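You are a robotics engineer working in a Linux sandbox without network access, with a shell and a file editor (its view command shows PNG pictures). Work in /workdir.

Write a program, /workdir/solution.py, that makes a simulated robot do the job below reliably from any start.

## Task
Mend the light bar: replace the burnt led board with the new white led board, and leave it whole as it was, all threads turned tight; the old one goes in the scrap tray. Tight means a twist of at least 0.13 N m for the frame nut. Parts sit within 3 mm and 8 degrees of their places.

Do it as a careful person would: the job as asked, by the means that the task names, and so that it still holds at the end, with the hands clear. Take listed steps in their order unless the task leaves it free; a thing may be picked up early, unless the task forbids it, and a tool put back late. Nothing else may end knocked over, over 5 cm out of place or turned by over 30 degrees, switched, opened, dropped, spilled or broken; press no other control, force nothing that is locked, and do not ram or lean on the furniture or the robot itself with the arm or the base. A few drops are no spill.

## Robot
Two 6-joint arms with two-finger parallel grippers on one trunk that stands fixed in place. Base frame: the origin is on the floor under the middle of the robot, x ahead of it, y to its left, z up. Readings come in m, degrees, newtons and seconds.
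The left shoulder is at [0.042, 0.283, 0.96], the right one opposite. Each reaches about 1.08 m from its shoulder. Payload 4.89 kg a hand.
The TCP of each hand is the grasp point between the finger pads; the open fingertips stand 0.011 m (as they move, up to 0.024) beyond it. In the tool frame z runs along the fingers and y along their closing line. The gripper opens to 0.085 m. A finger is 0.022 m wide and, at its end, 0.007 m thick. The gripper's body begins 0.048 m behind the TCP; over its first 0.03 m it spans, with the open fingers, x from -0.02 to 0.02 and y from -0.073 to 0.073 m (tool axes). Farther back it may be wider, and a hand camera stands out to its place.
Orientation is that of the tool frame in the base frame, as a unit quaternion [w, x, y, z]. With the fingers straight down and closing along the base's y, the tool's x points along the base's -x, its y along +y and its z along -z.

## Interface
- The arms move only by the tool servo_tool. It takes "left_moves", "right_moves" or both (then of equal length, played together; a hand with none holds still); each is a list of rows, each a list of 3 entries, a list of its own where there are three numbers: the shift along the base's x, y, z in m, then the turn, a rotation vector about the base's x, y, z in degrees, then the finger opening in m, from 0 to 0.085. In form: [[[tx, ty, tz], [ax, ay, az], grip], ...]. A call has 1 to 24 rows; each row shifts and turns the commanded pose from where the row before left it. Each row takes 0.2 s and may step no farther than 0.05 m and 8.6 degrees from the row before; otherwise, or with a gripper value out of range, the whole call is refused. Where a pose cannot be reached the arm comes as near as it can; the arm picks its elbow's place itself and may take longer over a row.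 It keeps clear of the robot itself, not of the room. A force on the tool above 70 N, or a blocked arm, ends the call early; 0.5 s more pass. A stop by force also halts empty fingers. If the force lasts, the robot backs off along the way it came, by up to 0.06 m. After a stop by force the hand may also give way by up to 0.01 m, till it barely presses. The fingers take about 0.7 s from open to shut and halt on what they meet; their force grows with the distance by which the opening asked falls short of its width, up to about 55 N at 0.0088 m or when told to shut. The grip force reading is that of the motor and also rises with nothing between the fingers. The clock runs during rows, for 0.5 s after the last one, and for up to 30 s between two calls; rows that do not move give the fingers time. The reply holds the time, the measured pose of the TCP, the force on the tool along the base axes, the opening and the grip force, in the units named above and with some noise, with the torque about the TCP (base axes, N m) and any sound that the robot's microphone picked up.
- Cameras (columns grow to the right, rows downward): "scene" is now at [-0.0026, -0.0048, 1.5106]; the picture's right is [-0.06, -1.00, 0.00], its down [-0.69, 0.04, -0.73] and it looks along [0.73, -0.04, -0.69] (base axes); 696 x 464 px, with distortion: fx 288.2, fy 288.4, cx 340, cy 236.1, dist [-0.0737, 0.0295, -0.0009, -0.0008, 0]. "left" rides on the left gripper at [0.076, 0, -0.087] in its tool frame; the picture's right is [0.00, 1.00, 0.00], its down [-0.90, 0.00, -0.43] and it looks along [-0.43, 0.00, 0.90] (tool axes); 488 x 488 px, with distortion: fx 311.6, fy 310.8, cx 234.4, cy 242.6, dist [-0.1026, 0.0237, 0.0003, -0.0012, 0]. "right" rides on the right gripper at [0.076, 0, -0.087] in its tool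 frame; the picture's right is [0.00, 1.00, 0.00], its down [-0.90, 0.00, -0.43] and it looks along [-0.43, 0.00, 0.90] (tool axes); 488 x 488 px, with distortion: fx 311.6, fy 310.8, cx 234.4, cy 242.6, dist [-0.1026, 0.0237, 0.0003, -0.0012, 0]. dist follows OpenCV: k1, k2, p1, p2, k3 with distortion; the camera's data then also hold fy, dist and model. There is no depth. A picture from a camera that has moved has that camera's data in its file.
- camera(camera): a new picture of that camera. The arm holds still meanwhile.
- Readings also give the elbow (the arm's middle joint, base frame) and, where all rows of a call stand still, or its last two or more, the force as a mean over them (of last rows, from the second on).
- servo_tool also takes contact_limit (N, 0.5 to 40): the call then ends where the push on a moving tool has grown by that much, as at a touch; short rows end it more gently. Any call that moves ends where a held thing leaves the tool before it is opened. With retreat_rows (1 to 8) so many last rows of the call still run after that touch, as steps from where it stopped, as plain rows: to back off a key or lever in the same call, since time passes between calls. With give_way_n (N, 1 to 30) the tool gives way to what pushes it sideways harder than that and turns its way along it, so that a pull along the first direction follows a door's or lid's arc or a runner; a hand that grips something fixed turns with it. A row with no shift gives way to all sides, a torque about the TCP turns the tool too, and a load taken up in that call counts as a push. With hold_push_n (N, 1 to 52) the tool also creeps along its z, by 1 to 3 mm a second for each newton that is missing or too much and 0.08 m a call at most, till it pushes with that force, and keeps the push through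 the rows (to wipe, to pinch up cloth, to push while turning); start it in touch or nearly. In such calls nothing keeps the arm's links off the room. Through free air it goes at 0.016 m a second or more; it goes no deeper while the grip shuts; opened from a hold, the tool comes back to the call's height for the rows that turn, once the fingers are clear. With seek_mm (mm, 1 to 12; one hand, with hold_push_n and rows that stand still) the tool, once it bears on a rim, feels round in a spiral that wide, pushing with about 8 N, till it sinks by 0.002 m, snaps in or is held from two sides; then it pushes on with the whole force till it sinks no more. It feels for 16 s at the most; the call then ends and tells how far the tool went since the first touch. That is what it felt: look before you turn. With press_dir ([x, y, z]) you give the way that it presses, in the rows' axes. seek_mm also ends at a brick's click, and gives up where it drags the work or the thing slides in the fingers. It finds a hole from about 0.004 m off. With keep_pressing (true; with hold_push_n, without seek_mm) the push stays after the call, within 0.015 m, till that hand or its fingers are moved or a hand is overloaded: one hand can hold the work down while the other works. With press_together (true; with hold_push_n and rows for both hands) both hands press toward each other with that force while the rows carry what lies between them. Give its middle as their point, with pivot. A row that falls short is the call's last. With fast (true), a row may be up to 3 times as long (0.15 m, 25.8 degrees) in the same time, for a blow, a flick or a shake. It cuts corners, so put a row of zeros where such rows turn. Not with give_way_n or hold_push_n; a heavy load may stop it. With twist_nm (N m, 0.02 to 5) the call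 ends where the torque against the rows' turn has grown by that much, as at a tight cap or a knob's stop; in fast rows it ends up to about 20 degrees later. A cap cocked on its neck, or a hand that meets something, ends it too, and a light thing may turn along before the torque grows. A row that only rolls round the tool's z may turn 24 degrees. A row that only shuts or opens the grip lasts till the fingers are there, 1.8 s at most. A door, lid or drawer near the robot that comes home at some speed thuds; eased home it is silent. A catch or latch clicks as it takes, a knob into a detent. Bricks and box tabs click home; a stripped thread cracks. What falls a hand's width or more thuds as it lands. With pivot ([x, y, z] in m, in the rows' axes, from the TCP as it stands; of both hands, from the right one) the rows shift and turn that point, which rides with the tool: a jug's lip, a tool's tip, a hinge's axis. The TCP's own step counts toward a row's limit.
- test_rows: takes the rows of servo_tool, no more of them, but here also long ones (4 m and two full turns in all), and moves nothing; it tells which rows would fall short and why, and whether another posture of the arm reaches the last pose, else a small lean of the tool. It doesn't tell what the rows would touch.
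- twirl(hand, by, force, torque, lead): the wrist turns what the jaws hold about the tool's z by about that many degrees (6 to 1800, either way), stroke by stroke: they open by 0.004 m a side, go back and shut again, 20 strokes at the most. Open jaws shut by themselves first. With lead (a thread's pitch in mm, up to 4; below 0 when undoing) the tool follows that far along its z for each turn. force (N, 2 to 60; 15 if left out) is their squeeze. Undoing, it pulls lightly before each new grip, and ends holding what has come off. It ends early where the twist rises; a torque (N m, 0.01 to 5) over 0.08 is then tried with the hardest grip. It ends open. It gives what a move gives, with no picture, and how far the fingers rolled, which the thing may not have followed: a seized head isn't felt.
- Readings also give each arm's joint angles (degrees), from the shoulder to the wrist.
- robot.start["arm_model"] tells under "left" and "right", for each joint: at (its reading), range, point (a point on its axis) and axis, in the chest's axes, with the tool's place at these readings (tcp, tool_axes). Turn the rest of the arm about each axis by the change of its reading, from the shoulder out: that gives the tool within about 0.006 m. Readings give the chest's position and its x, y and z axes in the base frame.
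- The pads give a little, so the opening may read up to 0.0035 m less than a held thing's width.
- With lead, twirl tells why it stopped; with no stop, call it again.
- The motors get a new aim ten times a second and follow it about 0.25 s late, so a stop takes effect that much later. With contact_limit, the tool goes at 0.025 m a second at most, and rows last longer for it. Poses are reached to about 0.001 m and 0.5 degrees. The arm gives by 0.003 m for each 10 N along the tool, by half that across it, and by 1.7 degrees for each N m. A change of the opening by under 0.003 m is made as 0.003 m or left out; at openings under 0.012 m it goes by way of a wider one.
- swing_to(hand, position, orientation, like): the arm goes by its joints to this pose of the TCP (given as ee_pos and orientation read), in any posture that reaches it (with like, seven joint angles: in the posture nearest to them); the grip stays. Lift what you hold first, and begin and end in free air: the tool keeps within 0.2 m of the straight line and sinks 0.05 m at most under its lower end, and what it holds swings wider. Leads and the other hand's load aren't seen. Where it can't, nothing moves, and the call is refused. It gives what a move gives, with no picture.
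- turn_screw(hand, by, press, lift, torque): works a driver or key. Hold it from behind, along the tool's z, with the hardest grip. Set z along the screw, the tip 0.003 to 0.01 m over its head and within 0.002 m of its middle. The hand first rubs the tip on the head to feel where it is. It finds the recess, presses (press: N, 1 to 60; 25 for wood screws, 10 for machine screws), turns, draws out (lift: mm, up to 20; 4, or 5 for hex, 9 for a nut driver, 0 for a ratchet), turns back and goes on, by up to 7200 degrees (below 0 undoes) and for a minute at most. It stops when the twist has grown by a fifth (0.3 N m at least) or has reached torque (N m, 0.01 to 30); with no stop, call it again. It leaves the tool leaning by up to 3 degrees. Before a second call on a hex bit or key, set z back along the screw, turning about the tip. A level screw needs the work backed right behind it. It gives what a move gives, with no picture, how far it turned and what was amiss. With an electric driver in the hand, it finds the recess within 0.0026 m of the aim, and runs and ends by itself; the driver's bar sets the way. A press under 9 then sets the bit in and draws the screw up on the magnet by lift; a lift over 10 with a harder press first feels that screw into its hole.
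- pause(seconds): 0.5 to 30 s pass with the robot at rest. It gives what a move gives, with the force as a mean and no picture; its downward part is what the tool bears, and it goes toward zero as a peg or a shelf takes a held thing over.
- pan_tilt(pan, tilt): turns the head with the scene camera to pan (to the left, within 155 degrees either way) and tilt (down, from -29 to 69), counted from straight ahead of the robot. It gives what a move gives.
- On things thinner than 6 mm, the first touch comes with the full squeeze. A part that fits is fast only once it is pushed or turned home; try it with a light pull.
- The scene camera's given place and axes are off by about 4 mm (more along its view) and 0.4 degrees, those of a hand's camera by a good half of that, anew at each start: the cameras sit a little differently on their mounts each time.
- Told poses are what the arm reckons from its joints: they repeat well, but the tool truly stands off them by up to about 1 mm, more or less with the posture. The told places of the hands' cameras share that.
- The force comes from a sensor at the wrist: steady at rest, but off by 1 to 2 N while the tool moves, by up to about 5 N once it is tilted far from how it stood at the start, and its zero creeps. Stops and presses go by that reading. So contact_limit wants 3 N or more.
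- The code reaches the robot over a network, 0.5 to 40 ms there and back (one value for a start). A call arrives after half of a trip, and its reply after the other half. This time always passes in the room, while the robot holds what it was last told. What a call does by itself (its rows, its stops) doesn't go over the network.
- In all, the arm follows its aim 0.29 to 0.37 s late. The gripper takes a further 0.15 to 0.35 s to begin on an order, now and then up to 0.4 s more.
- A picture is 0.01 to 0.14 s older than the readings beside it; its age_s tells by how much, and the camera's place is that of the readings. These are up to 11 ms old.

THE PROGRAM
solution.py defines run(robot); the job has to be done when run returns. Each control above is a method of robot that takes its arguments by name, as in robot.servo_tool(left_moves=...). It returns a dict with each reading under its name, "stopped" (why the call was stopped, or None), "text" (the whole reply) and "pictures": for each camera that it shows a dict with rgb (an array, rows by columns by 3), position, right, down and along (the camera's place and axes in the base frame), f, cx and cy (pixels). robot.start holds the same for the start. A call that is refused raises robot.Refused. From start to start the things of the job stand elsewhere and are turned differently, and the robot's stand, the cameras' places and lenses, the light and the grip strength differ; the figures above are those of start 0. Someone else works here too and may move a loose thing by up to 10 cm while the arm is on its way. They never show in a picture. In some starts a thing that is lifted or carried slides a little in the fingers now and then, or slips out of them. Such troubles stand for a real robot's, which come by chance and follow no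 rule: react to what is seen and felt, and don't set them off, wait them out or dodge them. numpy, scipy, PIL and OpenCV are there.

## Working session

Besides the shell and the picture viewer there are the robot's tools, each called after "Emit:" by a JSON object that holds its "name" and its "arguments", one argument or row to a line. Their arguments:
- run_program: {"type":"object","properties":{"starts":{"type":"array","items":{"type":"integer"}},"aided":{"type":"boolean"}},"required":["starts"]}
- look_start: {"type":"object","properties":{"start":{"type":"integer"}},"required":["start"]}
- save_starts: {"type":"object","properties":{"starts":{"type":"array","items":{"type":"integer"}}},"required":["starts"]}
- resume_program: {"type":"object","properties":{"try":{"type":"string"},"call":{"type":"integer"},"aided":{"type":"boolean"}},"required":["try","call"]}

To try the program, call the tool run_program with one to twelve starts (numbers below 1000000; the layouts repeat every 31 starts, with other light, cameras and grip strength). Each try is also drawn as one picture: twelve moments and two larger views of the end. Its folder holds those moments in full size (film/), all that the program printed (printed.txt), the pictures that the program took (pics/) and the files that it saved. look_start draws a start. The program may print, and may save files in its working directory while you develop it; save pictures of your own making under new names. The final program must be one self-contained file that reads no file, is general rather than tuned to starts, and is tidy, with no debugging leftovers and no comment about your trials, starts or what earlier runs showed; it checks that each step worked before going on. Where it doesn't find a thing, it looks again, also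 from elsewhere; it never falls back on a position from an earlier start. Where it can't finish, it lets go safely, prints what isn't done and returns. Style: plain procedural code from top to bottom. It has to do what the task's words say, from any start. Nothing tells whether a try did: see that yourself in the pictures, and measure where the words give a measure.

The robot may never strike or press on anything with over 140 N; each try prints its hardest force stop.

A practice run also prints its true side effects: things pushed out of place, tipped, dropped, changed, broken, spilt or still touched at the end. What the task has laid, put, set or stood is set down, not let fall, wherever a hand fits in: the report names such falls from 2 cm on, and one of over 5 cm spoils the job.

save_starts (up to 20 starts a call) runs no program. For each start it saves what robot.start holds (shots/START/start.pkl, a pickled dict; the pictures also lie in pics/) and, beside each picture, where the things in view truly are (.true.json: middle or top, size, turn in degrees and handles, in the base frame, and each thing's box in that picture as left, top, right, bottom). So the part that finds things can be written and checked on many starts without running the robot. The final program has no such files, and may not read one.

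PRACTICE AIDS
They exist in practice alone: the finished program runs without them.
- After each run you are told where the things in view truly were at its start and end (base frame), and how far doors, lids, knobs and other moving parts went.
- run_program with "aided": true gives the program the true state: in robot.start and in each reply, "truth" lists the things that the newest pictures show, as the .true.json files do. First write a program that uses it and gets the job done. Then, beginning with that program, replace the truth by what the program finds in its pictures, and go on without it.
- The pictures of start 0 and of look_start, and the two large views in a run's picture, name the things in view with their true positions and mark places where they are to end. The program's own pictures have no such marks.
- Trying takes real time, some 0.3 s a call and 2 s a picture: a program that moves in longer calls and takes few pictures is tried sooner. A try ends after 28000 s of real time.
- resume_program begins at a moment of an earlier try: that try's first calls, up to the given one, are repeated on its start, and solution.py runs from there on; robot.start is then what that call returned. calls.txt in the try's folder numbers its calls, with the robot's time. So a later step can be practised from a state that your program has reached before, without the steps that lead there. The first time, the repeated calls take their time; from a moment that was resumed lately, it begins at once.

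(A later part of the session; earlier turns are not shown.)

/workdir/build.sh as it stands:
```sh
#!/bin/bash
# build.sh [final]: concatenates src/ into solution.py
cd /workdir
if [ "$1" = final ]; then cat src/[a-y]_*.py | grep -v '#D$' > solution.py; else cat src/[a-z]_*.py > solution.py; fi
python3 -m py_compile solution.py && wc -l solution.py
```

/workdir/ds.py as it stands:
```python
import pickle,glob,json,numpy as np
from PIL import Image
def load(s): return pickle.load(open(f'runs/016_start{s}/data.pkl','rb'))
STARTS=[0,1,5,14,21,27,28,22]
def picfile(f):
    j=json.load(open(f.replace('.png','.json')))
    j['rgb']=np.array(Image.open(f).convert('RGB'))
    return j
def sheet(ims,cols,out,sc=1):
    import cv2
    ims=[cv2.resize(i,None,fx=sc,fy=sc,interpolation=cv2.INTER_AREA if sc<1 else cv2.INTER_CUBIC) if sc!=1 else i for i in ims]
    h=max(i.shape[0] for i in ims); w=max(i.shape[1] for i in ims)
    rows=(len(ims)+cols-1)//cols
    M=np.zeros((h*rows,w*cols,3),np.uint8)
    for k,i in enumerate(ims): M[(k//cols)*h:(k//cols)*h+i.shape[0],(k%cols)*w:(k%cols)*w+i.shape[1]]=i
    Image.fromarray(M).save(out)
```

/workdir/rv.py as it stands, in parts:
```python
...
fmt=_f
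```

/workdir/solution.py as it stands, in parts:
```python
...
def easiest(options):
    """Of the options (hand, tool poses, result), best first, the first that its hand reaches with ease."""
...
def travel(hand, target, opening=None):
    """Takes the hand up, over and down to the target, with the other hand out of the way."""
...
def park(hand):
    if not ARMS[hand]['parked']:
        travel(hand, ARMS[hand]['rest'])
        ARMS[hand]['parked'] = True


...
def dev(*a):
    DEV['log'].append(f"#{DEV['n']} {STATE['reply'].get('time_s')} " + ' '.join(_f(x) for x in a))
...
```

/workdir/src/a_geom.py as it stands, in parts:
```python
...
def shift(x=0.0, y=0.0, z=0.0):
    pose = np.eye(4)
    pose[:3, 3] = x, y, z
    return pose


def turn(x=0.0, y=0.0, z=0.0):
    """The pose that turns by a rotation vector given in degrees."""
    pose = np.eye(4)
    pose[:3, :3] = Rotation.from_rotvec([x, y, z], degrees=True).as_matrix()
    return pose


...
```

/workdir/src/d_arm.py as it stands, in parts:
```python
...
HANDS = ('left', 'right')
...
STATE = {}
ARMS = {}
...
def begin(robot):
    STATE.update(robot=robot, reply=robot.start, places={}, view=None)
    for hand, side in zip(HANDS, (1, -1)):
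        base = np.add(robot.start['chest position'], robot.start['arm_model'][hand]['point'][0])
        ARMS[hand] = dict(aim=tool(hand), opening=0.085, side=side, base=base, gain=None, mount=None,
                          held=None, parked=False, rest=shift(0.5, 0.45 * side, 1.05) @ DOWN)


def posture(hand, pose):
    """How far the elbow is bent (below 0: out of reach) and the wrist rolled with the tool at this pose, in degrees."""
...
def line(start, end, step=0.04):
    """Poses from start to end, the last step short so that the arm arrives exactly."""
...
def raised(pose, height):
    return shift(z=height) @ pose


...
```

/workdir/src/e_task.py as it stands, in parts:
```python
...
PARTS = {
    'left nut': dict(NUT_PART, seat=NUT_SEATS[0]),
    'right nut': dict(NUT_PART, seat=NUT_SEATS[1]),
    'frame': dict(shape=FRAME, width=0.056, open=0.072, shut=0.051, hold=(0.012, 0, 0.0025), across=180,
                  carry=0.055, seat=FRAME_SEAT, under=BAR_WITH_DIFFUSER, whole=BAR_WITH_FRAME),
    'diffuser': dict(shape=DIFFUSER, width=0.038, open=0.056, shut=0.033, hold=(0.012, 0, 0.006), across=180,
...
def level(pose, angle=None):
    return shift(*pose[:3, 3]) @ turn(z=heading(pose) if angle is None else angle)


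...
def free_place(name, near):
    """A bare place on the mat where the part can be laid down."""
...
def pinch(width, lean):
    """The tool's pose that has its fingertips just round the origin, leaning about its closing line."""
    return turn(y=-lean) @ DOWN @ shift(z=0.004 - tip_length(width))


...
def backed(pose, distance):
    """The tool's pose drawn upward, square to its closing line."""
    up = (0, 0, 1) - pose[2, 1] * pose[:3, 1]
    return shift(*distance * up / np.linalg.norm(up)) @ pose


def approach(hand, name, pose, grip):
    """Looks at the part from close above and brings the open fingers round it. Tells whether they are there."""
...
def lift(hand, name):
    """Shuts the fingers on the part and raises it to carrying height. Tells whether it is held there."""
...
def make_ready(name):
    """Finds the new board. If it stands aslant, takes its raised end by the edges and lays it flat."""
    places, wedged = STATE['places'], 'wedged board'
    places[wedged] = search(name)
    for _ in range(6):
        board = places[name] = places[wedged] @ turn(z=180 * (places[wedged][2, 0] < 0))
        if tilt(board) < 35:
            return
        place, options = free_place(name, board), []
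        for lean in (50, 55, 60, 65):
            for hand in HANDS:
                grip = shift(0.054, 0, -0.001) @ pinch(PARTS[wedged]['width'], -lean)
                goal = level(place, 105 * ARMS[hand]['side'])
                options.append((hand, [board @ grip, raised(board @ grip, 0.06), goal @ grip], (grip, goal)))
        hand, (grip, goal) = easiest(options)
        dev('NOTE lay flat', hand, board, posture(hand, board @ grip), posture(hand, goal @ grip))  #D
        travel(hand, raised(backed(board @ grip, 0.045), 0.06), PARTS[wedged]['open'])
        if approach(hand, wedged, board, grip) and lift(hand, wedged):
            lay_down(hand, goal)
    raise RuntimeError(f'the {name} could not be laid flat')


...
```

```bash
cd /workdir && cat src/b_shapes.py src/c_view.py; cat t17.py; ls runs | tail -30
```

```text
# ---------------------------------------------------------------- shapes of the parts
# A shape is a list of convex pieces (material, corner points), in the order in which they cover
# each other. Its origin is the middle of its underside and its x runs along its length.

MAT, DARK, WHITE, RED, YELLOW, ORANGE, TAN, HOLE, UNSURE = range(9)


def box(x, y, z):
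    return np.array([(a, b, c) for a in x for b in y for c in z]) / 1000


def disc(x, y, z, radius):
    angles = np.linspace(0, 2 * np.pi, 24, endpoint=False)
    return np.array([(x + radius * np.cos(a), y + radius * np.sin(a), c) for a in angles for c in z]) / 1000


def rounded(length, width, z, radius):
    return np.vstack([disc(a * (length / 2 - radius), b * (width / 2 - radius), z, radius)
                      for a in (-1, 1) for b in (-1, 1)])


def ring(material, outer, inner, z):
    """A rectangular ring, given by the half sizes of its outside and of its opening."""
    (ox, oy), (ix, iy) = outer, inner
    return ([(material, box((-ox, ox), (s * iy, s * oy), z)) for s in (-1, 1)]
            + [(material, box((s * ix, s * ox), (-oy, oy), z)) for s in (-1, 1)])


def dome(foot):
    layers = [rounded(126 + 10 * np.cos(a), 28.3 + 10 * np.cos(a), [18.4 + 5 * np.sin(a)], 4.5 * np.cos(a))
              for a in np.radians([0, 22, 45, 68, 90])]
    return [(WHITE, np.vstack(layers + [rounded(136, 38.3, [foot], 4.5)]))]


def placed(shape, pose):
    return [(material, carry(pose, points)) for material, points in shape]


def studs(foot):
    return [(UNSURE, disc(x, 0, (foot, 38), 3)) for x in (-86, 86)]


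LEDS = [box((s * x - 2.5, s * x + 2.5), (y - 2.5, y + 2.5), (2, 2.6))
        for s in (-1, 1) for x in (18, 28, 38, 48) for y in (-12, 0, 12)]
PLATE = box((-67, 67), (-20, 20), (0, 2))
BLOCK = [(DARK, box((-9, 9), (-11, 11), (2, 13)))]
PIN_HOLES = [(UNSURE, disc(x, 0, [2], 3.3)) for x in (-58, 58)]
NEW_BOARD = [(WHITE, PLATE)] + [(YELLOW, led) for led in LEDS] + PIN_HOLES + BLOCK
OLD_BOARD = ([(TAN, PLATE)] + [(UNSURE, box((s * 12, s * 53), (-17, 17), [2])) for s in (-1, 1)]
             + PIN_HOLES + BLOCK)
FLANGE = [(WHITE, box((-96, 96), (-25, 25), (0, 3)))]
DIFFUSER = FLANGE + [(HOLE, disc(x, 0, [3], 3.2)) for x in (-86, 86)] + dome(3)
FRAME_RING = ring(DARK, (100, 28), (69, 20), (0, 10))
FRAME = [(DARK, box((-100, 100), (-28, 28), (0, 10))), (UNSURE, box((-70, 70), (-21, 21), [10]))]
NUT = [(RED, disc(0, 0, (0, 12), 5.9)), (RED, disc(0, 0, (12, 21), 10.2))]
TRAY = [(YELLOW, np.vstack([rounded(176, 81, [0], 6), rounded(180, 85, (3, 26), 8)]))]
BODY = [(DARK, np.vstack([box((-100, 100), (-27.4, 27.4), [0]), box((-100, 100), (-28, 28), [20])]))]
RIM = ring(DARK, (100, 28), (71, 23.5), [20])
JIG = [(ORANGE, box((a * x0, a * 107), (b * y0, b * 35), (0, 8)))
       for a in (-1, 1) for b in (-1, 1) for x0, y0 in ((84, 29), (101, 10))]

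BOARD_SEAT = shift(z=0.006)
DIFFUSER_SEAT = shift(z=0.020)
FRAME_SEAT = shift(z=0.023)
NUT_SEATS = [shift(x, 0, 0.033) for x in (0.086, -0.086)]

EMPTY_BAR = JIG + BODY + studs(20)
BAR_WITH_OLD = JIG + BODY + placed(OLD_BOARD, BOARD_SEAT) + RIM + studs(20)
BAR_WITH_NEW = JIG + BODY + placed(NEW_BOARD, BOARD_SEAT) + RIM + studs(20)
BAR_WITH_DIFFUSER = JIG + BODY + placed(FLANGE + dome(3), DIFFUSER_SEAT) + studs(23)
BAR_WITH_FRAME = JIG + BODY + placed(FRAME_RING, FRAME_SEAT) + placed(dome(13), DIFFUSER_SEAT) + studs(33)
WHOLE_BAR = BAR_WITH_FRAME + placed(NUT, NUT_SEATS[0]) + placed(NUT, NUT_SEATS[1])


def pads(opening):
    """The rubber pads on their metal plates, in the tool frame."""
    y, tip = 500 * opening, 1000 * tip_length(opening)
    face = [(s * (6 + 5 * np.cos(a)), tip - 5 + 5 * np.sin(a)) for s in (-1, 1) for a in np.radians([0, 30, 60, 90])]
    face += [(-11, tip - 37.5), (11, tip - 37.5)]
    return [piece for s in (-1, 1) for piece in (
        (UNSURE, box((-8, 8), (s * (y + 6), s * (y + 17)), (tip - 60, tip - 7))),
        (UNSURE, box((-11, 11), (s * (y + 3), s * (y + 8)), (tip - 37.5, tip))),
        (DARK, np.array([(x, s * (y + t), z) for x, z in face for t in (0, 1.3)]) / 1000))]


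def gripper(opening):
    """Pieces that cover the gripper with a small margin, in the tool frame."""
    y, tip = 500 * opening, 1000 * tip_length(opening)
    pieces = [box((-30, 11), (-45, 45), (-80, -48))]
    for s in (-1, 1):
        knuckle = box((-13, 13), (s * (y + 3), s * (y + 19)), (tip - 52, tip - 39))
        elbow = box((-8, 8), (s * (y + 20), s * (y + 38)), (tip - 52, tip - 40))
        pieces += [box((-11.5, 11.5), (s * (y - 0.5), s * (y + 8.5)), (tip - 39, tip)),
                   box((-8, 8), (s * y, s * (y + 15)), (tip - 45, tip - 8)),
                   np.vstack([knuckle, box((-18, 18), (s * 10, s * 40), (-70, -58))]),
                   np.vstack([elbow, box((-12, 12), (s * 30, s * 90), (-80, -62))])]
    return [(UNSURE, piece) for piece in pieces]


# ---------------------------------------------------------------- pictures

def pixels(view, points):
    q = carry(view['from_base'], points)
    return q[..., :2] / np.maximum(q[..., 2:], 0.005) * view['f'] + view['middle']


def outline(view, points):
    """The pixels of the points, and which of them lie on their hull, in turn."""
    uv = pixels(view, points)
    return uv, cv2.convexHull(uv.astype(np.float32), returnPoints=False)[:, 0]


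def paint(view, shape, pose):
    """A picture that holds, for each pixel, the number of the piece seen there, or -1."""
    pieces = np.full(view['rgb'].shape[:2], -1, np.int16)
    for number, (_, points) in enumerate(shape):
        uv, hull = outline(view, carry(pose, points))
        cv2.fillConvexPoly(pieces, np.round(uv[hull] * 16).astype(np.int32), number, shift=4)
    return pieces


def materials(shape, pieces):
    return np.array([material for material, _ in shape] + [-1])[pieces]


def hiding(view, shape, pose):
    """A copy of the view in which what lies behind the shape counts as hidden."""
    return dict(view, hidden=view['hidden'] | (paint(view, shape, pose) >= 0))


def shown_share(view, shape, pose):
    """How much of the shape lies in the clear part of the view."""
    points = carry(pose, np.vstack([points for _, points in shape]))
    low, high = points.min(axis=0), points.max(axis=0)
    lattice = np.random.default_rng(0).uniform(low, high, (200, 3))
    return 1 - ndimage.map_coordinates(view['hidden'], pixels(view, lattice).T[::-1], order=0, cval=1).mean()


def undistort(picture, pose):
    """A view: the picture without its distortion, with the camera's pose."""
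    rows, columns = picture['rgb'].shape[:2]
    size = (columns + 60, rows + 60)
    f, middle = picture['f'], np.array([picture['cx'] + 30, picture['cy'] + 30])
    lens = np.array([[f, 0, picture['cx']], [0, picture.get('fy', f), picture['cy']], [0, 0, 1]])
    plain = np.array([[f, 0, middle[0]], [0, f, middle[1]], [0, 0, 1]])
    u, v = cv2.initUndistortRectifyMap(lens, np.array(picture.get('dist', [0] * 5), float), None, plain,
                                       size, cv2.CV_32FC1)
    rgb = cv2.remap(np.float32(picture['rgb']), u, v, cv2.INTER_CUBIC, borderMode=cv2.BORDER_REPLICATE)
    hidden = (u < 2) | (v < 2) | (u > columns - 3) | (v > rows - 3)
    return dict(rgb=cv2.GaussianBlur(rgb, (0, 0), 0.7).clip(1, 255), hidden=hidden, f=f, middle=middle,
                pose=pose, from_base=inverse(pose))


# Mean and spread of each material's log brightness, log red over green and log blue over green.
COLOURS = {MAT: ((5.0, -0.21, 0.22), (0.40, 0.065, 0.075)),
           DARK: ((3.75, -0.01, 0.07), (0.42, 0.11, 0.17)),
           WHITE: ((5.35, 0.0, 0.03), (0.36, 0.05, 0.06)),
           RED: ((4.2, 1.35, 0.12), (0.60, 0.42, 0.20)),
           YELLOW: ((5.0, 0.14, -0.95), (0.45, 0.10, 0.33)),
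           ORANGE: ((4.7, 0.55, -0.65), (0.45, 0.12, 0.30)),
           TAN: ((4.8, 0.15, -0.27), (0.42, 0.07, 0.11))}
MAT_COLOUR = np.array([130.0, 160.0, 200.0])


def mat_gain(view):
    """The gains that give the mat, the bluest large thing in the view, its own colour."""
    bright = view['rgb'][(view['rgb'][..., 1] > 80) & ~view['hidden']]
    if len(bright) < 500:
        return np.ones(3)
    blueness = bright[:, 2] / bright[:, 0]
    top = np.percentile(blueness, 88)
    gain = MAT_COLOUR / np.median(bright[np.abs(blueness / top - 1) < 0.12], axis=0)
    return gain if 0.7 < gain[2] / gain[0] < 1.4 else np.ones(3)


def classify(view, gain):
    """Adds to the view how likely each pixel is to show each material."""
    rgb = view['rgb'] * np.float32(gain)
    logs = np.log(rgb + 8)
    features = np.dstack([np.log(rgb.mean(axis=2) + 8), logs[..., 0] - logs[..., 1], logs[..., 2] - logs[..., 1]])
    likely = np.array([np.exp(-0.5 * (((features - np.float32(mean)) / np.float32(spread)) ** 2).sum(axis=2))
                       for mean, spread in COLOURS.values()])
    likely /= likely.sum(axis=0) + 0.002
    view['likely'] = np.concatenate([likely, 1 - likely[[WHITE]]])
    return view


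def edge_points(view, shape, pose):
    """Points of the shape on its visible edges, their outward normals in the picture and their materials."""
    pieces = paint(view, shape, pose)
    labels = materials(shape, pieces)
    labels[view['hidden']] = UNSURE
    found = [np.zeros((0, 7))]
    for number, (material, points) in enumerate(shape):
        if material in (UNSURE, ORANGE):
            continue
        uv, hull = outline(view, carry(pose, points))
        loop = np.append(hull, hull[0])
        sides = np.diff(uv[loop], axis=0)
        lengths = np.linalg.norm(sides, axis=1) + 1e-9
        ends = np.cumsum(lengths)
        along = np.arange(1.5, min(ends[-1], 4000), 3.0)
        side = np.searchsorted(ends, along)
        back = ((ends[side] - along) / lengths[side])[:, None]
        on_edge = points[loop[side]] * back + points[loop[side + 1]] * (1 - back)
        normals = sides[side, ::-1] * [1, -1] / lengths[side, None]
        found.append(np.column_stack([on_edge, normals, np.full((len(side), 2), (material, number))]))
    found = np.vstack(found)
    uv = pixels(view, carry(pose, found[:, :3]))
    inside, outside = ((uv + step * found[:, 3:5]).T[::-1] for step in (-1.2, 1.5))
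    own = ndimage.map_coordinates(np.where(view['hidden'], -1, pieces), inside, order=0, cval=-1) == found[:, 6]
    beyond = ndimage.map_coordinates(labels, outside, order=0, cval=UNSURE)
    found = found[own & (beyond != found[:, 5]) & (beyond != UNSURE)]
    return found[:, :3], found[:, 3:5], found[:, 5].astype(int)


def find_edges(view, uv, normals, material, reach):
    """How far along each normal its material ends in the picture, and how clearly (0 to 1)."""
    steps = np.arange(-reach - 2.5, reach + 2.6, 0.5)
    line = np.float32(uv[:, None] + normals[:, None] * steps[:, None])
    rgb = cv2.remap(view['rgb'], line, None, cv2.INTER_LINEAR, borderMode=cv2.BORDER_REPLICATE)
    layer = np.broadcast_to(material[:, None], line.shape[:2])
    likely = ndimage.map_coordinates(view['likely'], [layer, line[..., 1], line[..., 0]], order=1, mode='nearest')
    slope = np.linalg.norm(rgb[:, 6:-2] - rgb[:, 2:-6], axis=2)
    before, here, after = slope[:, :-2], slope[:, 1:-1], slope[:, 2:]
    clear = (likely[:, :-10] - likely[:, 10:]).clip(0, 1) * (here >= before) * (here > after) * (here > 10)
    best = np.argmax(clear * np.sqrt(here) * np.exp(-0.7 * (steps[5:-5] / reach) ** 2), axis=1)
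    before, here, after, clear = (a[np.arange(len(uv)), best] for a in (before, here, after, clear))
    return steps[5:-5][best] + 0.25 * (after - before) / np.maximum(2 * here - before - after, 1e-3), clear


def nudged(pose, change):
    """The pose moved along its own axes (mm) and turned about them (degrees)."""
    return pose @ shift(*change[:3] / 1000) @ turn(*change[3:6])


def fit(view, shape, guess, spread, reaches=(12, 8, 5, 3, 2)):
    """Lays the shape's edges on those in the picture.

    spread says how far the guess may be off (mm and degrees, in its own axes). Returns the pose and
    the share of the shape's visible edges that lie on an edge of the right material.
    """
    change, share = np.zeros(7), 0.0
    stiffness = np.diag(1 / np.append(spread, 0.3) ** 2)
    for reach in reaches:
        points, normals, material = edge_points(view, shape, nudged(guess, change))
        if len(points) < 12:
            return guess, 0.0

        def across(c):
            return (pixels(view, carry(nudged(guess, c), points)) * normals).sum(axis=1) + c[6]

        uv = pixels(view, carry(nudged(guess, change), points))
        offsets, clear = find_edges(view, uv, normals, material, reach)
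        wanted = (uv * normals).sum(axis=1) + offsets
        slopes = np.column_stack([(across(change + step) - across(change)) / 0.01 for step in 0.01 * np.eye(7)])
        for scale in np.array([0.6, 0.4, 0.3, 0.25]) * reach:
            miss = wanted - across(change)
            weights = 0.25 * clear / (1 + (miss / scale) ** 2) ** 2 / max(scale, 0.6) ** 2
            change = change + np.linalg.solve(slopes.T @ (slopes * weights[:, None]) + stiffness,
                                              slopes.T @ (weights * miss) - stiffness @ change)
        share = np.mean((clear > 0.3) & (np.abs(wanted - across(change)) < 1.3))
    return nudged(guess, change), share


def agreement(view, shape, pose):
    """How well the inside of the shape shows its materials: the mean over them, from 0 to 1."""
    labels = materials(shape, paint(view, shape, pose))
    shares = []
    for material in set(material for material, _ in shape) - {UNSURE, HOLE, ORANGE}:
        area = cv2.erode(np.uint8((labels == material) & ~view['hidden']), np.ones((3, 3))) > 0
        if area.sum() > 8:
            shares.append(view['likely'][material][area].mean())
    return np.mean(shares) if shares else 0.0


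def candidates(view, shape, height, region, headings, count=5):
    """The level poses in the region (x0, x1, y0, y1) at which the view looks most like the shape."""
    cell, half = 0.002, 75
    x, y = np.meshgrid(np.arange(*region[:2], cell), np.arange(region[3], region[2], -cell))
    level = height + np.mean(np.vstack([points for _, points in shape])[:, 2])
    uv = np.float32(pixels(view, np.dstack([x, y, np.full_like(x, level)])))
    shown = cv2.remap(np.float32(~view['hidden']), uv, None, cv2.INTER_NEAREST)
    if not shown.any():
        return []
    likely = [cv2.remap(layer, uv, None, cv2.INTER_LINEAR) * shown for layer in view['likely']]

    # The templates are painted by a camera in the same place that looks straight down.
    eye, middle = view['pose'][:3, 3], np.array([x[shown > 0].mean(), y[shown > 0].mean()])
    plan = dict(rgb=np.zeros((2 * half + 1,) * 2), from_base=inverse(shift(*eye) @ turn(180)),
                f=(eye[2] - level) / cell, middle=half + (eye[:2] - middle) * [1, -1] / cell)

    def mean_under(layer, area):
        kernel = np.float32(area) / area.sum()
        return (cv2.filter2D(likely[layer], -1, kernel, borderType=cv2.BORDER_CONSTANT)
                / np.maximum(cv2.filter2D(shown, -1, kernel, borderType=cv2.BORDER_CONSTANT), 0.7))

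    scores = []
    for angle in headings:
        labels = materials(shape, paint(plan, shape, shift(*middle, height) @ turn(z=angle)))
        seen = [m for m in range(HOLE) if (labels == m).any()]
        around = ndimage.binary_dilation(labels >= 0, iterations=5) & ~ndimage.binary_dilation(labels >= 0)
        scores.append(np.mean([mean_under(m, labels == m) for m in seen], axis=0)
                      - 0.5 * mean_under(shape[0][0], around))
    best, angles = np.max(scores, axis=0), np.array(headings)[np.argmax(scores, axis=0)]
    found = []
    while len(found) < count and best.max() > 0.15:
        at = np.unravel_index(np.argmax(best), best.shape)
        found.append(shift(x[at], y[at], height) @ turn(z=angles[at]))
        best[np.hypot(x - x[at], y - y[at]) < 0.02] = 0
    return found


from rv import *
s=pickle.load(open('shots/12/start.pkl','rb'))
class R: start=s
begin(R)
for h in HANDS: print(h,np.array(posture(h,tool(h))),s[h+'_joint angles'],np.array(posture(h,tool(h)@turn(z=posture(h,tool(h))[1]))))
STATE.update(bar=shift(.87,.09,.76)@turn(z=90),mat=.76,reply={}); STATE['places'].update({n:seat(n) for n in NUTS})
DEV['truth']=[{'name': 'white led board', 'centre': [0.904, -0.063, 0.803], 'yaw': -111.0, 'tilt': 56}]
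ims=[]
for f in ('runs/012_start12/pics/007_right.png','runs/012_start43/pics/007_right.png','runs/012_start12/pics/002_right.png'):
    p=picfile(f); v=undistort(p,camera_pose(p)); classify(v,mat_gain(v))
    v=hiding(v,LEAFLET,STATE['bar'])
    G=led_guesses(v); print(f,[fmt(g) for g in G])
    for g in G:
        q=sight(v,'white board',g)
        if q is not None: ims.append(overlay(v,NEW_BOARD,q,sc=4)); board=q; break
    else: ims.append(classes(v))
sheet(ims,3,'o.png',1)
019_start24
020_start1
020_start13
020_start24
020_start3
020_start5
020_start8
021_start1
021_start13
021_start24
021_start3
021_start5
021_start8
022_start1
022_start13
022_start3
022_start8
023_start66
023_start69
023_start71
023_start72
023_start73
023_start77
023_start78
023_start79
023_start81
023_start83
023_start87
023_start88
024_start12
```

```bash
cd /workdir && tail -45 runs/024_start12/log.txt | cut -c1-250; cat runs/024_start12/printed.txt
```

```text
#32 72.2 sight white board 0.11 0.36 0.98 [0.8512 -0.2103 0.7583 h90.0 t0.0] err [-52.78 -147.27 -38.24] dyaw 21.0 tilt 56
#32 72.2 sight white board 0.05 0.33 0.97 [0.9083 -0.1605 0.7601 h89.0 t0.0] err [4.28 -97.46 -36.43] dyaw 20.0 tilt 56
#32 72.2 sight white board 0.04 0.43 0.71 [0.8491 0.1690 0.7890 h144.1 t0.0] err [-54.86 232.00 -7.50] dyaw 75.1 tilt 56
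#32 72.2 sight white board 0.03 0.39 0.85 [0.8420 0.0105 0.7889 h39.2 t0.0] err [-62.02 73.54 -7.62] dyaw -29.8 tilt 56
#32 72.2 sight white board 0.08 0.36 1.00 [0.8370 0.0458 0.7874 h-0.6 t0.0] err [-67.02 108.78 -9.06] dyaw -69.6 tilt 56
#32 72.2 sight white board 0.06 0.36 0.96 [0.8378 0.1448 0.7888 h-0.3 t0.0] err [-66.19 207.84 -7.73] dyaw -69.3 tilt 56
#32 72.2 sight white board 0.04 0.36 0.99 [0.8355 0.0640 0.7886 h153.4 t0.0] err [-68.47 127.01 -7.89] dyaw 84.4 tilt 56
#33 78.3       . r 10  [840.70 -290.60 978.20] e [0.30 -0.10 -0.50] op 85.10 F [-0.30 0.30 0.60] Tz 0.00 el 54.00  
#35 79.3 sight white board 0.08 0.35 1.00 [0.8478 -0.1886 0.7580 h86.5 t0.0] err [-56.21 -125.62 -38.47] dyaw 17.5 tilt 56
#35 79.3 sight white board 0.09 0.35 1.00 [0.8503 -0.1686 0.7581 h90.0 t0.0] err [-53.66 -105.59 -38.38] dyaw 21.0 tilt 56
#35 79.3 sight white board 0.10 0.35 1.00 [0.8504 -0.1236 0.7567 h90.3 t0.0] err [-53.56 -60.56 -39.78] dyaw 21.3 tilt 56
#35 79.3 sight white board 0.09 0.35 1.00 [0.8503 -0.1485 0.7581 h89.5 t0.0] err [-53.66 -85.54 -38.41] dyaw 20.5 tilt 56
#35 79.3 sight white board 0.00 0.33 1.00 [0.8824 -0.1685 0.7587 h88.0 t0.0] err [-21.58 -105.55 -37.80] dyaw 19.0 tilt 56
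#36 85.3       . r 13  [499.70 -449.80 1049.80] e [-0.30 0.20 -0.20] op 85.10 F [0.30 0.20 0.70] Tz -0.01 el 111.50  
#37 88.7       . l 14  [840.10 209.30 978.40] e [-0.30 -0.20 -0.30] op 85.10 F [-0.50 -0.10 -0.20] Tz -0.01 el 48.80  
#39 89.7 sight white board 0.06 0.57 0.50 [0.9020 -0.0171 0.7586 h120.5 t0.0] err [-2.00 45.90 -37.86] dyaw 51.5 tilt 56
#39 89.7 sight white board 0.06 0.52 0.56 [0.8597 -0.0189 0.7587 h55.9 t0.0] err [-44.28 44.12 -37.78] dyaw -13.1 tilt 56
#39 89.7 sight white board 0.01 0.40 0.88 [0.8617 0.1735 0.7582 h121.0 t0.0] err [-42.29 236.54 -38.30] dyaw 52.0 tilt 56
#39 89.7 sight white board 0.00 0.32 0.53 [0.6867 0.0283 0.7582 h176.5 t0.0] err [-217.28 91.28 -38.28] dyaw -72.5 tilt 56
#39 89.7 sight white board 0.04 0.30 0.60 [0.6935 0.0786 0.7581 h178.7 t0.0] err [-210.46 141.57 -38.41] dyaw -70.3 tilt 56
#39 89.7 sight white board 0.07 0.53 0.63 [0.8504 0.0079 0.7873 h56.5 t0.0] err [-53.61 70.94 -9.16] dyaw -12.5 tilt 56
#39 89.7 sight white board 0.10 0.58 0.53 [0.8874 0.0062 0.7889 h110.7 t0.0] err [-16.59 69.18 -7.64] dyaw 41.7 tilt 56
#39 89.7 sight white board 0.03 0.40 0.88 [0.8523 0.1795 0.7886 h111.8 t0.0] err [-51.68 242.49 -7.88] dyaw 42.8 tilt 56
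#39 89.7 sight white board 0.04 0.41 0.78 [0.8426 0.0209 0.7897 h23.3 t0.0] err [-61.37 83.89 -6.83] dyaw -45.7 tilt 56
#39 89.7 sight white board 0.35 0.33 0.99 [0.8692 0.0889 0.7960 h90.1 t0.0] err [-34.80 151.85 -0.51] dyaw 21.1 tilt 56
#40 96.2       . l 10  [840.10 469.50 978.30] e [-0.30 -0.00 -0.40] op 85.10 F [-0.80 0.00 0.50] Tz -0.02 el 56.80  
#42 97.2 sight white board 0.00 0.32 0.54 [0.6870 0.2859 0.7584 h0.1 t0.0] err [-216.98 348.87 -38.12] dyaw -68.9 tilt 56
#42 97.2 sight white board 0.03 0.30 0.60 [0.6933 0.3077 0.7572 h7.5 t0.0] err [-210.68 370.72 -39.28] dyaw -61.5 tilt 56
#42 97.2 sight white board 0.03 0.30 0.60 [0.6930 0.3505 0.7574 h8.3 t0.0] err [-210.96 413.53 -39.09] dyaw -60.7 tilt 56
#42 97.2 sight white board 0.03 0.30 0.60 [0.6934 0.3298 0.7577 h7.9 t0.0] err [-210.65 392.77 -38.83] dyaw -61.1 tilt 56
#42 97.2 sight white board 0.01 0.31 0.57 [0.6908 0.3696 0.7583 h23.6 t0.0] err [-213.25 432.61 -38.20] dyaw -45.4 tilt 56
#43 103.4       . l 12  [499.50 450.00 1049.50] e [-0.50 -0.00 -0.50] op 85.10 F [-0.20 -0.10 0.30] Tz -0.02 el 111.50  
#44 108.1       . r 20  [857.00 -80.30 927.00] e [0.20 0.20 0.00] op 85.10 F [-0.10 -0.30 0.30] Tz 0.01 el 46.60  
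#46 109.1 sight white board 0.89 0.94 0.90 [0.8973 -0.0621 0.7976 h68.4 t55.8] err [-1.28 0.84 -1.77] dyaw -0.6 tilt 56
#46 109.1 free white board [0.8704 -0.1505 0.7587 h90.0 t0.0] 17012.40
#46 109.1 free white board [0.7754 -0.0305 0.7587 h90.0 t0.0] 397.13
#46 109.1 free white board [0.7754 -0.1505 0.7587 h90.0 t0.0] 673.95
#46 109.1 free white board [0.7754 0.0895 0.7587 h90.0 t0.0] 1.36
#46 109.1 NOTE lay flat right [0.8973 -0.0621 0.7976 h-111.6 t55.8] (np.float64(33.871943454106365), np.float64(-141.11640091867665)) (np.float64(84.7853987575514), np.float64(-129.25271087001275))
#47 117.8       . r 24  [865.40 -95.70 926.20] e [-6.50 5.60 -1.40] op 54.30 F [-0.10 0.30 0.00] Tz 0.00 el 3.30  
#48 118.7       . r 19  [864.00 -96.00 935.30] e [-38.10 47.00 6.60] op 54.30 F [-0.50 -0.20 -0.10] Tz -0.01 el 1.20  
#49 119.5       . r 19  [863.20 -97.50 943.40] e [-38.90 45.50 14.70] op 54.30 F [-0.60 0.00 -0.60] Tz -0.01 el 1.20  
#50 120.3       . l 1  [499.80 450.20 1049.60] e [-0.20 0.20 -0.40] op 85.10 F [-0.90 -0.30 0.50] Tz -0.02 el 111.50  
#51 121.3       . r 1  [863.20 -97.40 943.40] e [0.00 0.10 0.00] op 66.50 F [-0.30 0.50 -0.70] Tz 0.00 el 1.20  
#52 125.3       . r 16  [499.40 -449.40 1050.10] e [-0.60 0.60 0.10] op 66.50 F [0.30 0.10 0.00] Tz 0.00 el 111.40  
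Stopped because the right arm was stopped: it fell short.
Not done: make ready white board
```

```bash
cd /workdir && cat rv.py | head -60 && cat > t18.py <<'E'
from rv import *
s=pickle.load(open('shots/12/start.pkl','rb'))
class R: start=s
begin(R)
STATE.update(bar=shift(.87,.09,.76)@turn(z=90),mat=.76,reply={})
L=np.array([-.316,-.824,.469]); n=np.array([.823,.007,.568]); n/=np.linalg.norm(n); L-=n*(n@L); L/=np.linalg.norm(L)
board=shift(.8973,-.0621,.7976); board[:3,:3]=np.column_stack([L,np.cross(n,L),n])
print(fmt(board), board)
for lean in (40,50,55,60,65,70):
    grip = shift(0.054, 0, -0.001) @ pinch(0.04, -lean)
    g=board@grip
    print(lean, g[:3,3].round(3), 'z',g[:3,2].round(2),'y',g[:3,1].round(2),'x',g[:3,0].round(2))
    for h in HANDS:
        print('   ',h,[np.round(posture(h,p)).tolist() for p in (g,raised(g,.06),backed(g,.045),raised(backed(g,.045),.06))])
        t=raised(backed(g,.045),.06)
        print('      path',[int(posture(h,p)[0]) for p in line(ARMS[h]['rest'],t)])
E
python3 t18.py
```

```text
"""Replays views of a try offline: from rv import *; S=Try('runs/017_start1'); v=S.view(n)"""
import glob,os,re,pickle,json
from ds import sheet,picfile
for f in sorted(glob.glob('/workdir/src/[a-y]_*.py')): exec(open(f).read())
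_src=open('/workdir/src/z_dev.py').read(); exec(_src[:_src.index('class Counter')])
np.set_printoptions(precision=2,suppress=True,linewidth=170)
def dev(*a): print(' '.join(_f(x) for x in a))
class Try:
    def __init__(s,d):
        s.d=d; s.shots=pickle.load(open(d+'/shots.pkl','rb'))
        fs=[f for f in sorted(glob.glob(d+'/pics/*.png'),key=lambda f:int(os.path.basename(f).split('_')[0])) if not os.path.basename(f).startswith('000') and 'scene' not in f]
        s.files=dict(zip(sorted(s.shots),fs))
    def view(s,n):
        x=s.shots[n]; p=picfile(s.files[n])
        v=undistort(p,camera_pose(p) if x['mount'] is None else x['tool']@x['mount']); v['frame']=v['hidden']
        v=hiding(v,gripper(x['opening']),x['tool']); classify(v,mat_gain(v) if x['gain'] is None else x['gain'])
        STATE.update(bar=x['bar'],view=v,places=dict(x['places']),reply={}); DEV['truth']=x['truth']
        if x['bar'] is not None: STATE['mat']=x['bar'][2,3]
        return v
def overlay(v,shape,T,reach=3,sc=2,crop=True):
    im=(255*(v['rgb']/255)**.7).astype(np.uint8); im=cv2.resize(im,None,fx=sc,fy=sc,interpolation=cv2.INTER_CUBIC)
    P,n,m=edge_points(v,shape,T); uv=pixels(v,carry(T,P))
    if len(P)==0: return im
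    o,c=find_edges(v,uv,n,m,reach)
    for p,nn,oo,cc in zip(uv,n,o,c):
        q=tuple(np.round((p+.5)*sc-.5).astype(int)); col=(0,255,0) if cc>.3 and abs(oo)<1.3 else (255,0,255) if cc>.3 else (0,0,255)
        cv2.circle(im,q,1,col,-1)
    if crop:
        a=np.maximum((uv.min(0)-15)*sc,0).astype(int); b=((uv.max(0)+15)*sc).astype(int); im=im[a[1]:b[1],a[0]:b[0]]
    return im
PAL=np.array([(90,140,255),(0,0,0),(255,255,255),(255,0,0),(255,255,0),(255,128,0),(170,140,90)],np.float32)
def classes(v):
    L=v['likely'][:7]; return (np.einsum('kij,kc->ijc',L,PAL)+(1-L.sum(0))[...,None]*[0,200,0]).clip(0,255).astype(np.uint8)
fmt=_f
[0.8973 -0.0621 0.7976 h-111.0 t55.4] [[-0.32  0.47  0.82  0.9 ]
 [-0.82 -0.57  0.01 -0.06]
 [ 0.47 -0.68  0.57  0.8 ]
 [ 0.    0.    0.    1.  ]]
40 [ 0.89 -0.12  0.84] z [-0.43  0.52 -0.74] y [ 0.47 -0.57 -0.68] x [0.77 0.64 0.01]
    left [[-141.0, -106.0], [-146.0, -106.0], [-162.0, -106.0], [-169.0, -106.0]]
      path [107, 103, 97, 92, 86, 79, 71, 61, 51, 37, 12, -16, -36, -57, -78, -100, -122, -144, -167, -168]
    right [[-20.0, -134.0], [-24.0, -134.0], [-30.0, -133.0], [-36.0, -133.0]]
      path [107, 102, 97, 92, 86, 80, 73, 66, 59, 51, 42, 32, 18, -4, -13, -21, -29, -35, -36]
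50 [ 0.89 -0.12  0.84] z [-0.29  0.63 -0.72] y [ 0.47 -0.57 -0.68] x [0.83 0.54 0.13]
    left [[-130.0, -105.0], [-135.0, -105.0], [-152.0, -105.0], [-158.0, -105.0]]
      path [107, 102, 97, 91, 85, 78, 70, 61, 50, 36, 10, -16, -35, -55, -75, -95, -115, -136, -156, -157]
    right [[17.0, -138.0], [4.0, -138.0], [-6.0, -136.0], [-11.0, -136.0]]
      path [107, 102, 98, 93, 87, 82, 76, 71, 65, 59, 52, 46, 39, 32, 24, 14, -2, -6, -10, -11]
55 [ 0.88 -0.12  0.84] z [-0.21  0.67 -0.71] y [ 0.47 -0.57 -0.68] x [0.86 0.48 0.2 ]
    left [[-124.0, -105.0], [-129.0, -105.0], [-145.0, -105.0], [-152.0, -105.0]]
      path [107, 102, 97, 91, 85, 77, 69, 60, 49, 35, 10, -16, -34, -53, -73, -92, -111, -131, -150, -151]
    right [[33.0, -140.0], [29.0, -140.0], [20.0, -138.0], [9.0, -138.0]]
      path [107, 102, 98, 93, 87, 82, 77, 71, 66, 61, 55, 50, 44, 39, 34, 28, 23, 17, 9, 8]
60 [ 0.88 -0.12  0.83] z [-0.14  0.71 -0.69] y [ 0.47 -0.57 -0.68] x [0.87 0.42 0.26]
    left [[-117.0, -105.0], [-122.0, -105.0], [-139.0, -104.0], [-145.0, -104.0]]
      path [107, 102, 97, 91, 84, 77, 69, 60, 49, 35, 11, -15, -33, -52, -70, -89, -107, -125, -143, -144]
    right [[43.0, -143.0], [41.0, -143.0], [35.0, -141.0], [30.0, -141.0]]
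      path [107, 102, 97, 93, 88, 82, 77, 72, 67, 62, 58, 53, 49, 45, 41, 38, 35, 32, 30, 29]
65 [ 0.88 -0.12  0.83] z [-0.06  0.74 -0.67] y [ 0.47 -0.57 -0.68] x [0.88 0.35 0.32]
    left [[-110.0, -105.0], [-115.0, -105.0], [-131.0, -104.0], [-137.0, -104.0]]
      path [107, 102, 98, 92, 86, 79, 72, 64, 54, 43, 27, -4, -20, -37, -54, -71, -87, -104, -120, -135, -137]
    right [[52.0, -146.0], [50.0, -146.0], [45.0, -144.0], [42.0, -144.0]]
      path [107, 103, 98, 93, 89, 84, 80, 75, 71, 66, 62, 59, 55, 52, 50, 47, 45, 44, 43, 41, 41]
70 [ 0.88 -0.12  0.83] z [ 0.02  0.77 -0.63] y [ 0.47 -0.57 -0.68] x [0.88 0.29 0.37]
    left [[-103.0, -105.0], [-107.0, -105.0], [-124.0, -104.0], [-129.0, -104.0]]
      path [107, 102, 97, 92, 86, 79, 72, 63, 54, 43, 28, -3, -19, -35, -51, -67, -83, -98, -113, -127, -128]
    right [[59.0, -151.0], [57.0, -151.0], [53.0, -148.0], [50.0, -148.0]]
      path [107, 102, 98, 93, 89, 84, 80, 76, 72, 68, 65, 62, 59, 57, 55, 53, 52, 52, 51, 50, 50]
```

```bash
cd /workdir && python3 - <<'E'
p='src/e_task.py'; s=open(p).read()
old=s[s.index("        place, options = free_place(name, board), []"):s.index("        if approach(hand, wedged, board, grip) and lift(hand, wedged):")]
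new='''        place, options = free_place(name, board), []
        for lean in (50, 55, 60, 65, 70):
            for hand in HANDS:
                grip = shift(0.054, 0, -0.001) @ pinch(PARTS[wedged]['width'], -lean)
                above, goal = raised(backed(board @ grip, 0.045), 0.06), level(place, 105 * ARMS[hand]['side'])
                options.append((hand, [above, board @ grip, goal @ grip], (grip, above, goal)))
        hand, (grip, above, goal) = easiest(options)
        dev('NOTE lay flat', hand, board, posture(hand, board @ grip), posture(hand, goal @ grip))  #D
        park(hand)
        travel(hand, above, PARTS[wedged]['open'])
'''
s=s.replace(old,new); open(p,'w').write(s)
E
./build.sh && echo "STEPS[:] = STEPS[:1]" >> solution.py
```

```text
1336 solution.py
```

Emit:
{"name": "run_program", "arguments": {
  "starts": [12],
  "aided": true
}}

```text
start 12: the program ran to its end; ended at 201 s after 94 calls; force stops 0; side effects: none; picture: runs/025_start12/film.png
truly, at the start (base frame, m): white led board middle [0.904, -0.063, 0.803], turned -111.0 degrees; opal diffuser middle [0.87, 0.09, 0.791], turned -90.0 degrees; clamp frame middle [0.87, 0.09, 0.788], turned -90.0 degrees; frame nut middle [0.87, 0.176, 0.803], turned -90.0 degrees; frame nut middle [0.87, 0.004, 0.803], turned -90.0 degrees; lightbar scrap top [0.872, -0.165, 0.764], turned -90.0 degrees
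truly, at the end (base frame, m): white led board middle [0.792, 0.154, 0.767], turned -105.0 degrees; opal diffuser middle [0.87, 0.09, 0.791], turned -90.0 degrees; clamp frame middle [0.87, 0.09, 0.788], turned -90.0 degrees; frame nut middle [0.87, 0.176, 0.803], turned -90.0 degrees; frame nut middle [0.87, 0.004, 0.803], turned -90.0 degrees; lightbar scrap top [0.872, -0.165, 0.764], turned -90.0 degrees
truly, parts that move: right clamp knob turns from 0 (shut) to 120 (open) degrees: 0 at the start, 0 to 0 on the way, 0 at the end; touch panel turns from 21 (shut) to 50 (open) degrees: 20.7 at the start, 20.7 to 20.7 on the way, 20.7 at the end; left clamp knob turns from 0 (shut) to 120 (open) degrees: 0 at the start, 0 to 0 on the way, 0 at the end; near dimmer dial turns from -120 (shut) to 120 (open) degrees: 0 at the start, 0 to 0 on the way, 0 at the end; near light head turns from -20 (shut) to 30 (open) degrees: 0 at the start, 0 to 0 on the way, 0 at the end; right spring contact slides from 0 (shut) to 4 (open) mm: -0 at the start, -0 to -0 on the way, -0 at the end; left spring contact slides from 0 (shut) to 4 (open) mm: -0 at the start, -0 to -0 on the way, -0 at the end; near light switch turns from -12 (shut) to 12 (open) degrees: 12 at the start, 12 to 12 on the way, 12 at the end
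The light bar is mended.
```

```bash
cd /workdir && awk '/NOTE lay flat/{f=1} f' runs/025_start12/log.txt | cut -c1-230
```

```text
#46 112.6 NOTE lay flat right [0.8971 -0.0619 0.7972 h-111.6 t55.9] (np.float64(44.248407044235705), np.float64(-144.144543407069)) (np.float64(84.55810254091068), np.float64(-131.90553751394717))
#47 120.4       . r 20  [500.10 -450.20 1049.90] e [0.10 -0.20 -0.10] op 85.10 F [0.00 0.80 0.00] Tz 0.00 el 111.40  
#48 126.1       . r 22  [900.80 -143.70 928.40] e [0.40 -0.00 0.50] op 54.30 F [2.20 -0.20 1.10] Tz 0.19 el 31.10  
#49 127.7       . r 5  [900.30 -143.50 867.90] e [-0.10 0.20 -0.00] op 54.30 F [2.70 0.00 1.10] Tz 0.25 el 36.00  
#51 128.7 sight wedged board 0.95 0.93 1.00 [0.8969 -0.0629 0.7987 h-111.3 t56.4] 
#52 130.0       . r 2  [894.10 -136.30 858.80] e [-0.10 0.30 0.10] op 54.30 F [2.80 0.00 0.80] Tz 0.26 el 38.60  
#53 132.2       . r 8 {'contact_limit': 5} [881.40 -120.40 836.90] e [-0.10 0.10 0.10] op 54.30 F [2.90 -0.70 1.00] Tz 0.25 el 43.90  
#54 134.0       . r 1  [881.50 -120.50 836.70] e [-0.00 -0.00 -0.10] op 39.90 F [2.60 -0.30 1.20] Tz 0.23 el 43.90  
#55 138.0       . r 17 {'contact_limit': 8} [881.30 -120.60 903.60] e [-0.20 -0.10 -0.10] op 39.90 F [2.60 -0.20 -0.30] Tz 0.23 el 40.70  
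#57 139.0 sight wedged board 0.92 0.95 0.97 [0.8970 -0.0630 0.8654 h-111.3 t56.3] 
#57 139.0    slid [-0.07 0.21 -0.29 0.04 -0.26 0.02]
#58 148.1       . r 12 {'contact_limit': 6} [756.50 21.40 828.50] e [-0.00 -0.00 -0.10] op 39.90 F [3.70 -0.40 1.20] Tz 0.44 el 86.70  
#60 149.2 sight wedged board 0.93 0.94 0.97 [0.7747 0.0893 0.8202 h-104.9 t0.1] 
#60 149.2    slid [0.03 -0.07 -0.03 0.08 0.07 0.05]
#61 150.2       . r 1  [756.50 21.40 828.40] e [-0.00 -0.00 -0.20] op 39.90 F [3.50 -0.60 1.10] Tz 0.42 el 86.70  
#62 153.1       . r 10 {'contact_limit': 3.5} [756.40 21.60 780.40] e  op 39.90 F [3.30 -0.60 2.50] Tz 0.39 el 85.10 STOP stopped in row 10 (right hand): the force on the tool changed by as much as was asked; the commanded pose no
#63 154.2       . r 9 {'contact_limit': 3.5} [756.40 21.60 780.40] e  op 39.90 F [4.00 -0.30 2.00] Tz 0.43 el 85.20 STOP stopped in row 3 (right hand): the force on the tool changed by as much as was asked; the commanded pose now 
#63 154.2 lowered 13.75 [12.00 -0.17 -6.72 -0.07 0.14 -0.06]
#64 156.0       . r 6  [756.10 21.70 828.50] e [-0.40 0.30 -0.10] op 39.90 F [3.50 -0.40 0.50] Tz 0.40 el 86.70  
#65 157.6       . r 5  [774.90 89.70 828.50] e [0.10 0.40 -0.10] op 39.90 F [3.60 -0.70 0.70] Tz 0.44 el 75.90  
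#67 158.7 free wedged board [0.7748 0.0893 0.7583 h90.2 t0.0] 1.03
#68 162.3       . r 5 {'contact_limit': 6} [756.90 21.10 828.40] e [0.40 -0.30 -0.20] op 39.90 F [3.60 -0.40 1.30] Tz 0.43 el 86.60  
#70 163.3 sight wedged board 0.94 0.95 0.97 [0.7751 0.0891 0.8198 h-105.0 t0.2] 
#70 163.3    slid [-0.07 -0.13 -0.25 0.07 -0.11 0.01]
#71 164.4       . r 1  [756.80 21.20 828.30] e [0.30 -0.20 -0.30] op 39.90 F [3.10 -0.40 1.30] Tz 0.37 el 86.60  
#72 167.3       . r 10 {'contact_limit': 3.5} [756.90 21.60 780.90] e  op 39.90 F [3.60 -0.70 1.90] Tz 0.44 el 85.10 STOP stopped in row 10 (right hand): the force on the tool changed by as much as was asked; the commanded pose no
#73 168.4       . r 9 {'contact_limit': 3.5} [756.90 21.60 780.90] e  op 39.90 F [3.80 -0.30 1.50] Tz 0.43 el 85.10 STOP stopped in row 3 (right hand): the force on the tool changed by as much as was asked; the commanded pose now 
#73 168.4 lowered 14.24 [12.50 0.29 -6.83 0.12 -0.12 0.10]
#74 170.2       . r 6  [756.80 22.00 828.50] e [0.30 0.60 -0.20] op 39.90 F [3.10 -0.10 0.00] Tz 0.35 el 86.60  
#75 171.8       . r 5  [774.90 90.20 828.50] e [0.10 0.90 -0.20] op 39.90 F [3.20 -0.80 1.30] Tz 0.39 el 75.80  
#77 172.8 free wedged board [0.7748 0.0893 0.7583 h90.2 t0.0] 1.03
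#78 176.5       . r 5 {'contact_limit': 6} [756.50 21.60 828.50] e [-0.00 0.20 -0.20] op 39.90 F [3.50 0.30 1.10] Tz 0.38 el 86.60  
#80 177.5 sight wedged board 0.94 0.95 0.97 [0.7746 0.0896 0.8198 h-105.0 t0.2] 
#80 177.5    slid [-0.06 -0.21 -0.26 0.07 -0.07 0.07]
#81 178.6       . r 1  [756.40 21.70 828.30] e [-0.10 0.30 -0.40] op 39.90 F [3.70 0.40 0.70] Tz 0.41 el 86.60  
#82 181.7       . r 11 {'contact_limit': 3.5} [756.30 21.20 780.70] e  op 39.90 F [3.10 0.30 2.00] Tz 0.37 el 85.20 STOP stopped in row 11 (right hand): the force on the tool changed by as much as was asked; the commanded pose now
#83 182.8       . r 9 {'contact_limit': 3.5} [756.30 21.20 780.60] e  op 39.90 F [3.90 -0.10 2.20] Tz 0.41 el 85.20 STOP stopped in row 3 (right hand): the force on the tool changed by as much as was asked; the commanded pose now 
#83 182.8 lowered 13.97 [12.00 -0.20 -7.16 0.07 0.02 -0.12]
#84 184.6       . r 6  [756.10 21.30 828.40] e [-0.40 -0.10 -0.20] op 39.90 F [3.80 0.10 1.00] Tz 0.43 el 86.80  
#85 186.2       . r 5  [774.60 89.60 828.40] e [-0.20 0.30 -0.20] op 39.90 F [3.70 -0.70 1.40] Tz 0.46 el 75.90  
#87 187.2 free wedged board [0.7748 0.0893 0.7583 h90.2 t0.0] 1.03
#88 188.6       . r 1  [774.60 89.60 828.40] e [-0.20 0.30 -0.20] op 54.30 F [3.70 -0.80 2.00] Tz 0.45 el 75.90  
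#89 190.4       . r 6  [774.30 89.40 872.90] e [-0.50 0.10 -0.70] op 54.30 F [3.30 -0.50 0.80] Tz 0.38 el 76.90  
#91 191.4 sight wedged board 0.11 0.14 0.94 [0.7987 0.1589 0.8190 h-105.1 t0.0] 
#91 191.4 search wedged board
#91 191.4 sight wedged board 0.98 0.93 0.99 [0.7916 0.1541 0.7584 h-105.0 t0.0] 
#92 195.6       . l 1  [499.90 450.30 1049.70] e [-0.10 0.30 -0.30] op 85.10 F [-0.40 0.00 0.00] Tz 0.00 el 111.40  
#93 196.8       . r 1  [774.30 89.40 873.80] e [-0.50 0.10 0.20] op 66.50 F [3.20 -0.50 0.60] Tz 0.38 el 76.90  
#94 201.2       . r 19  [499.80 -449.50 1049.90] e [-0.20 0.50 -0.10] op 66.50 F [0.30 -0.30 0.00] Tz 0.00 el 111.50  
```

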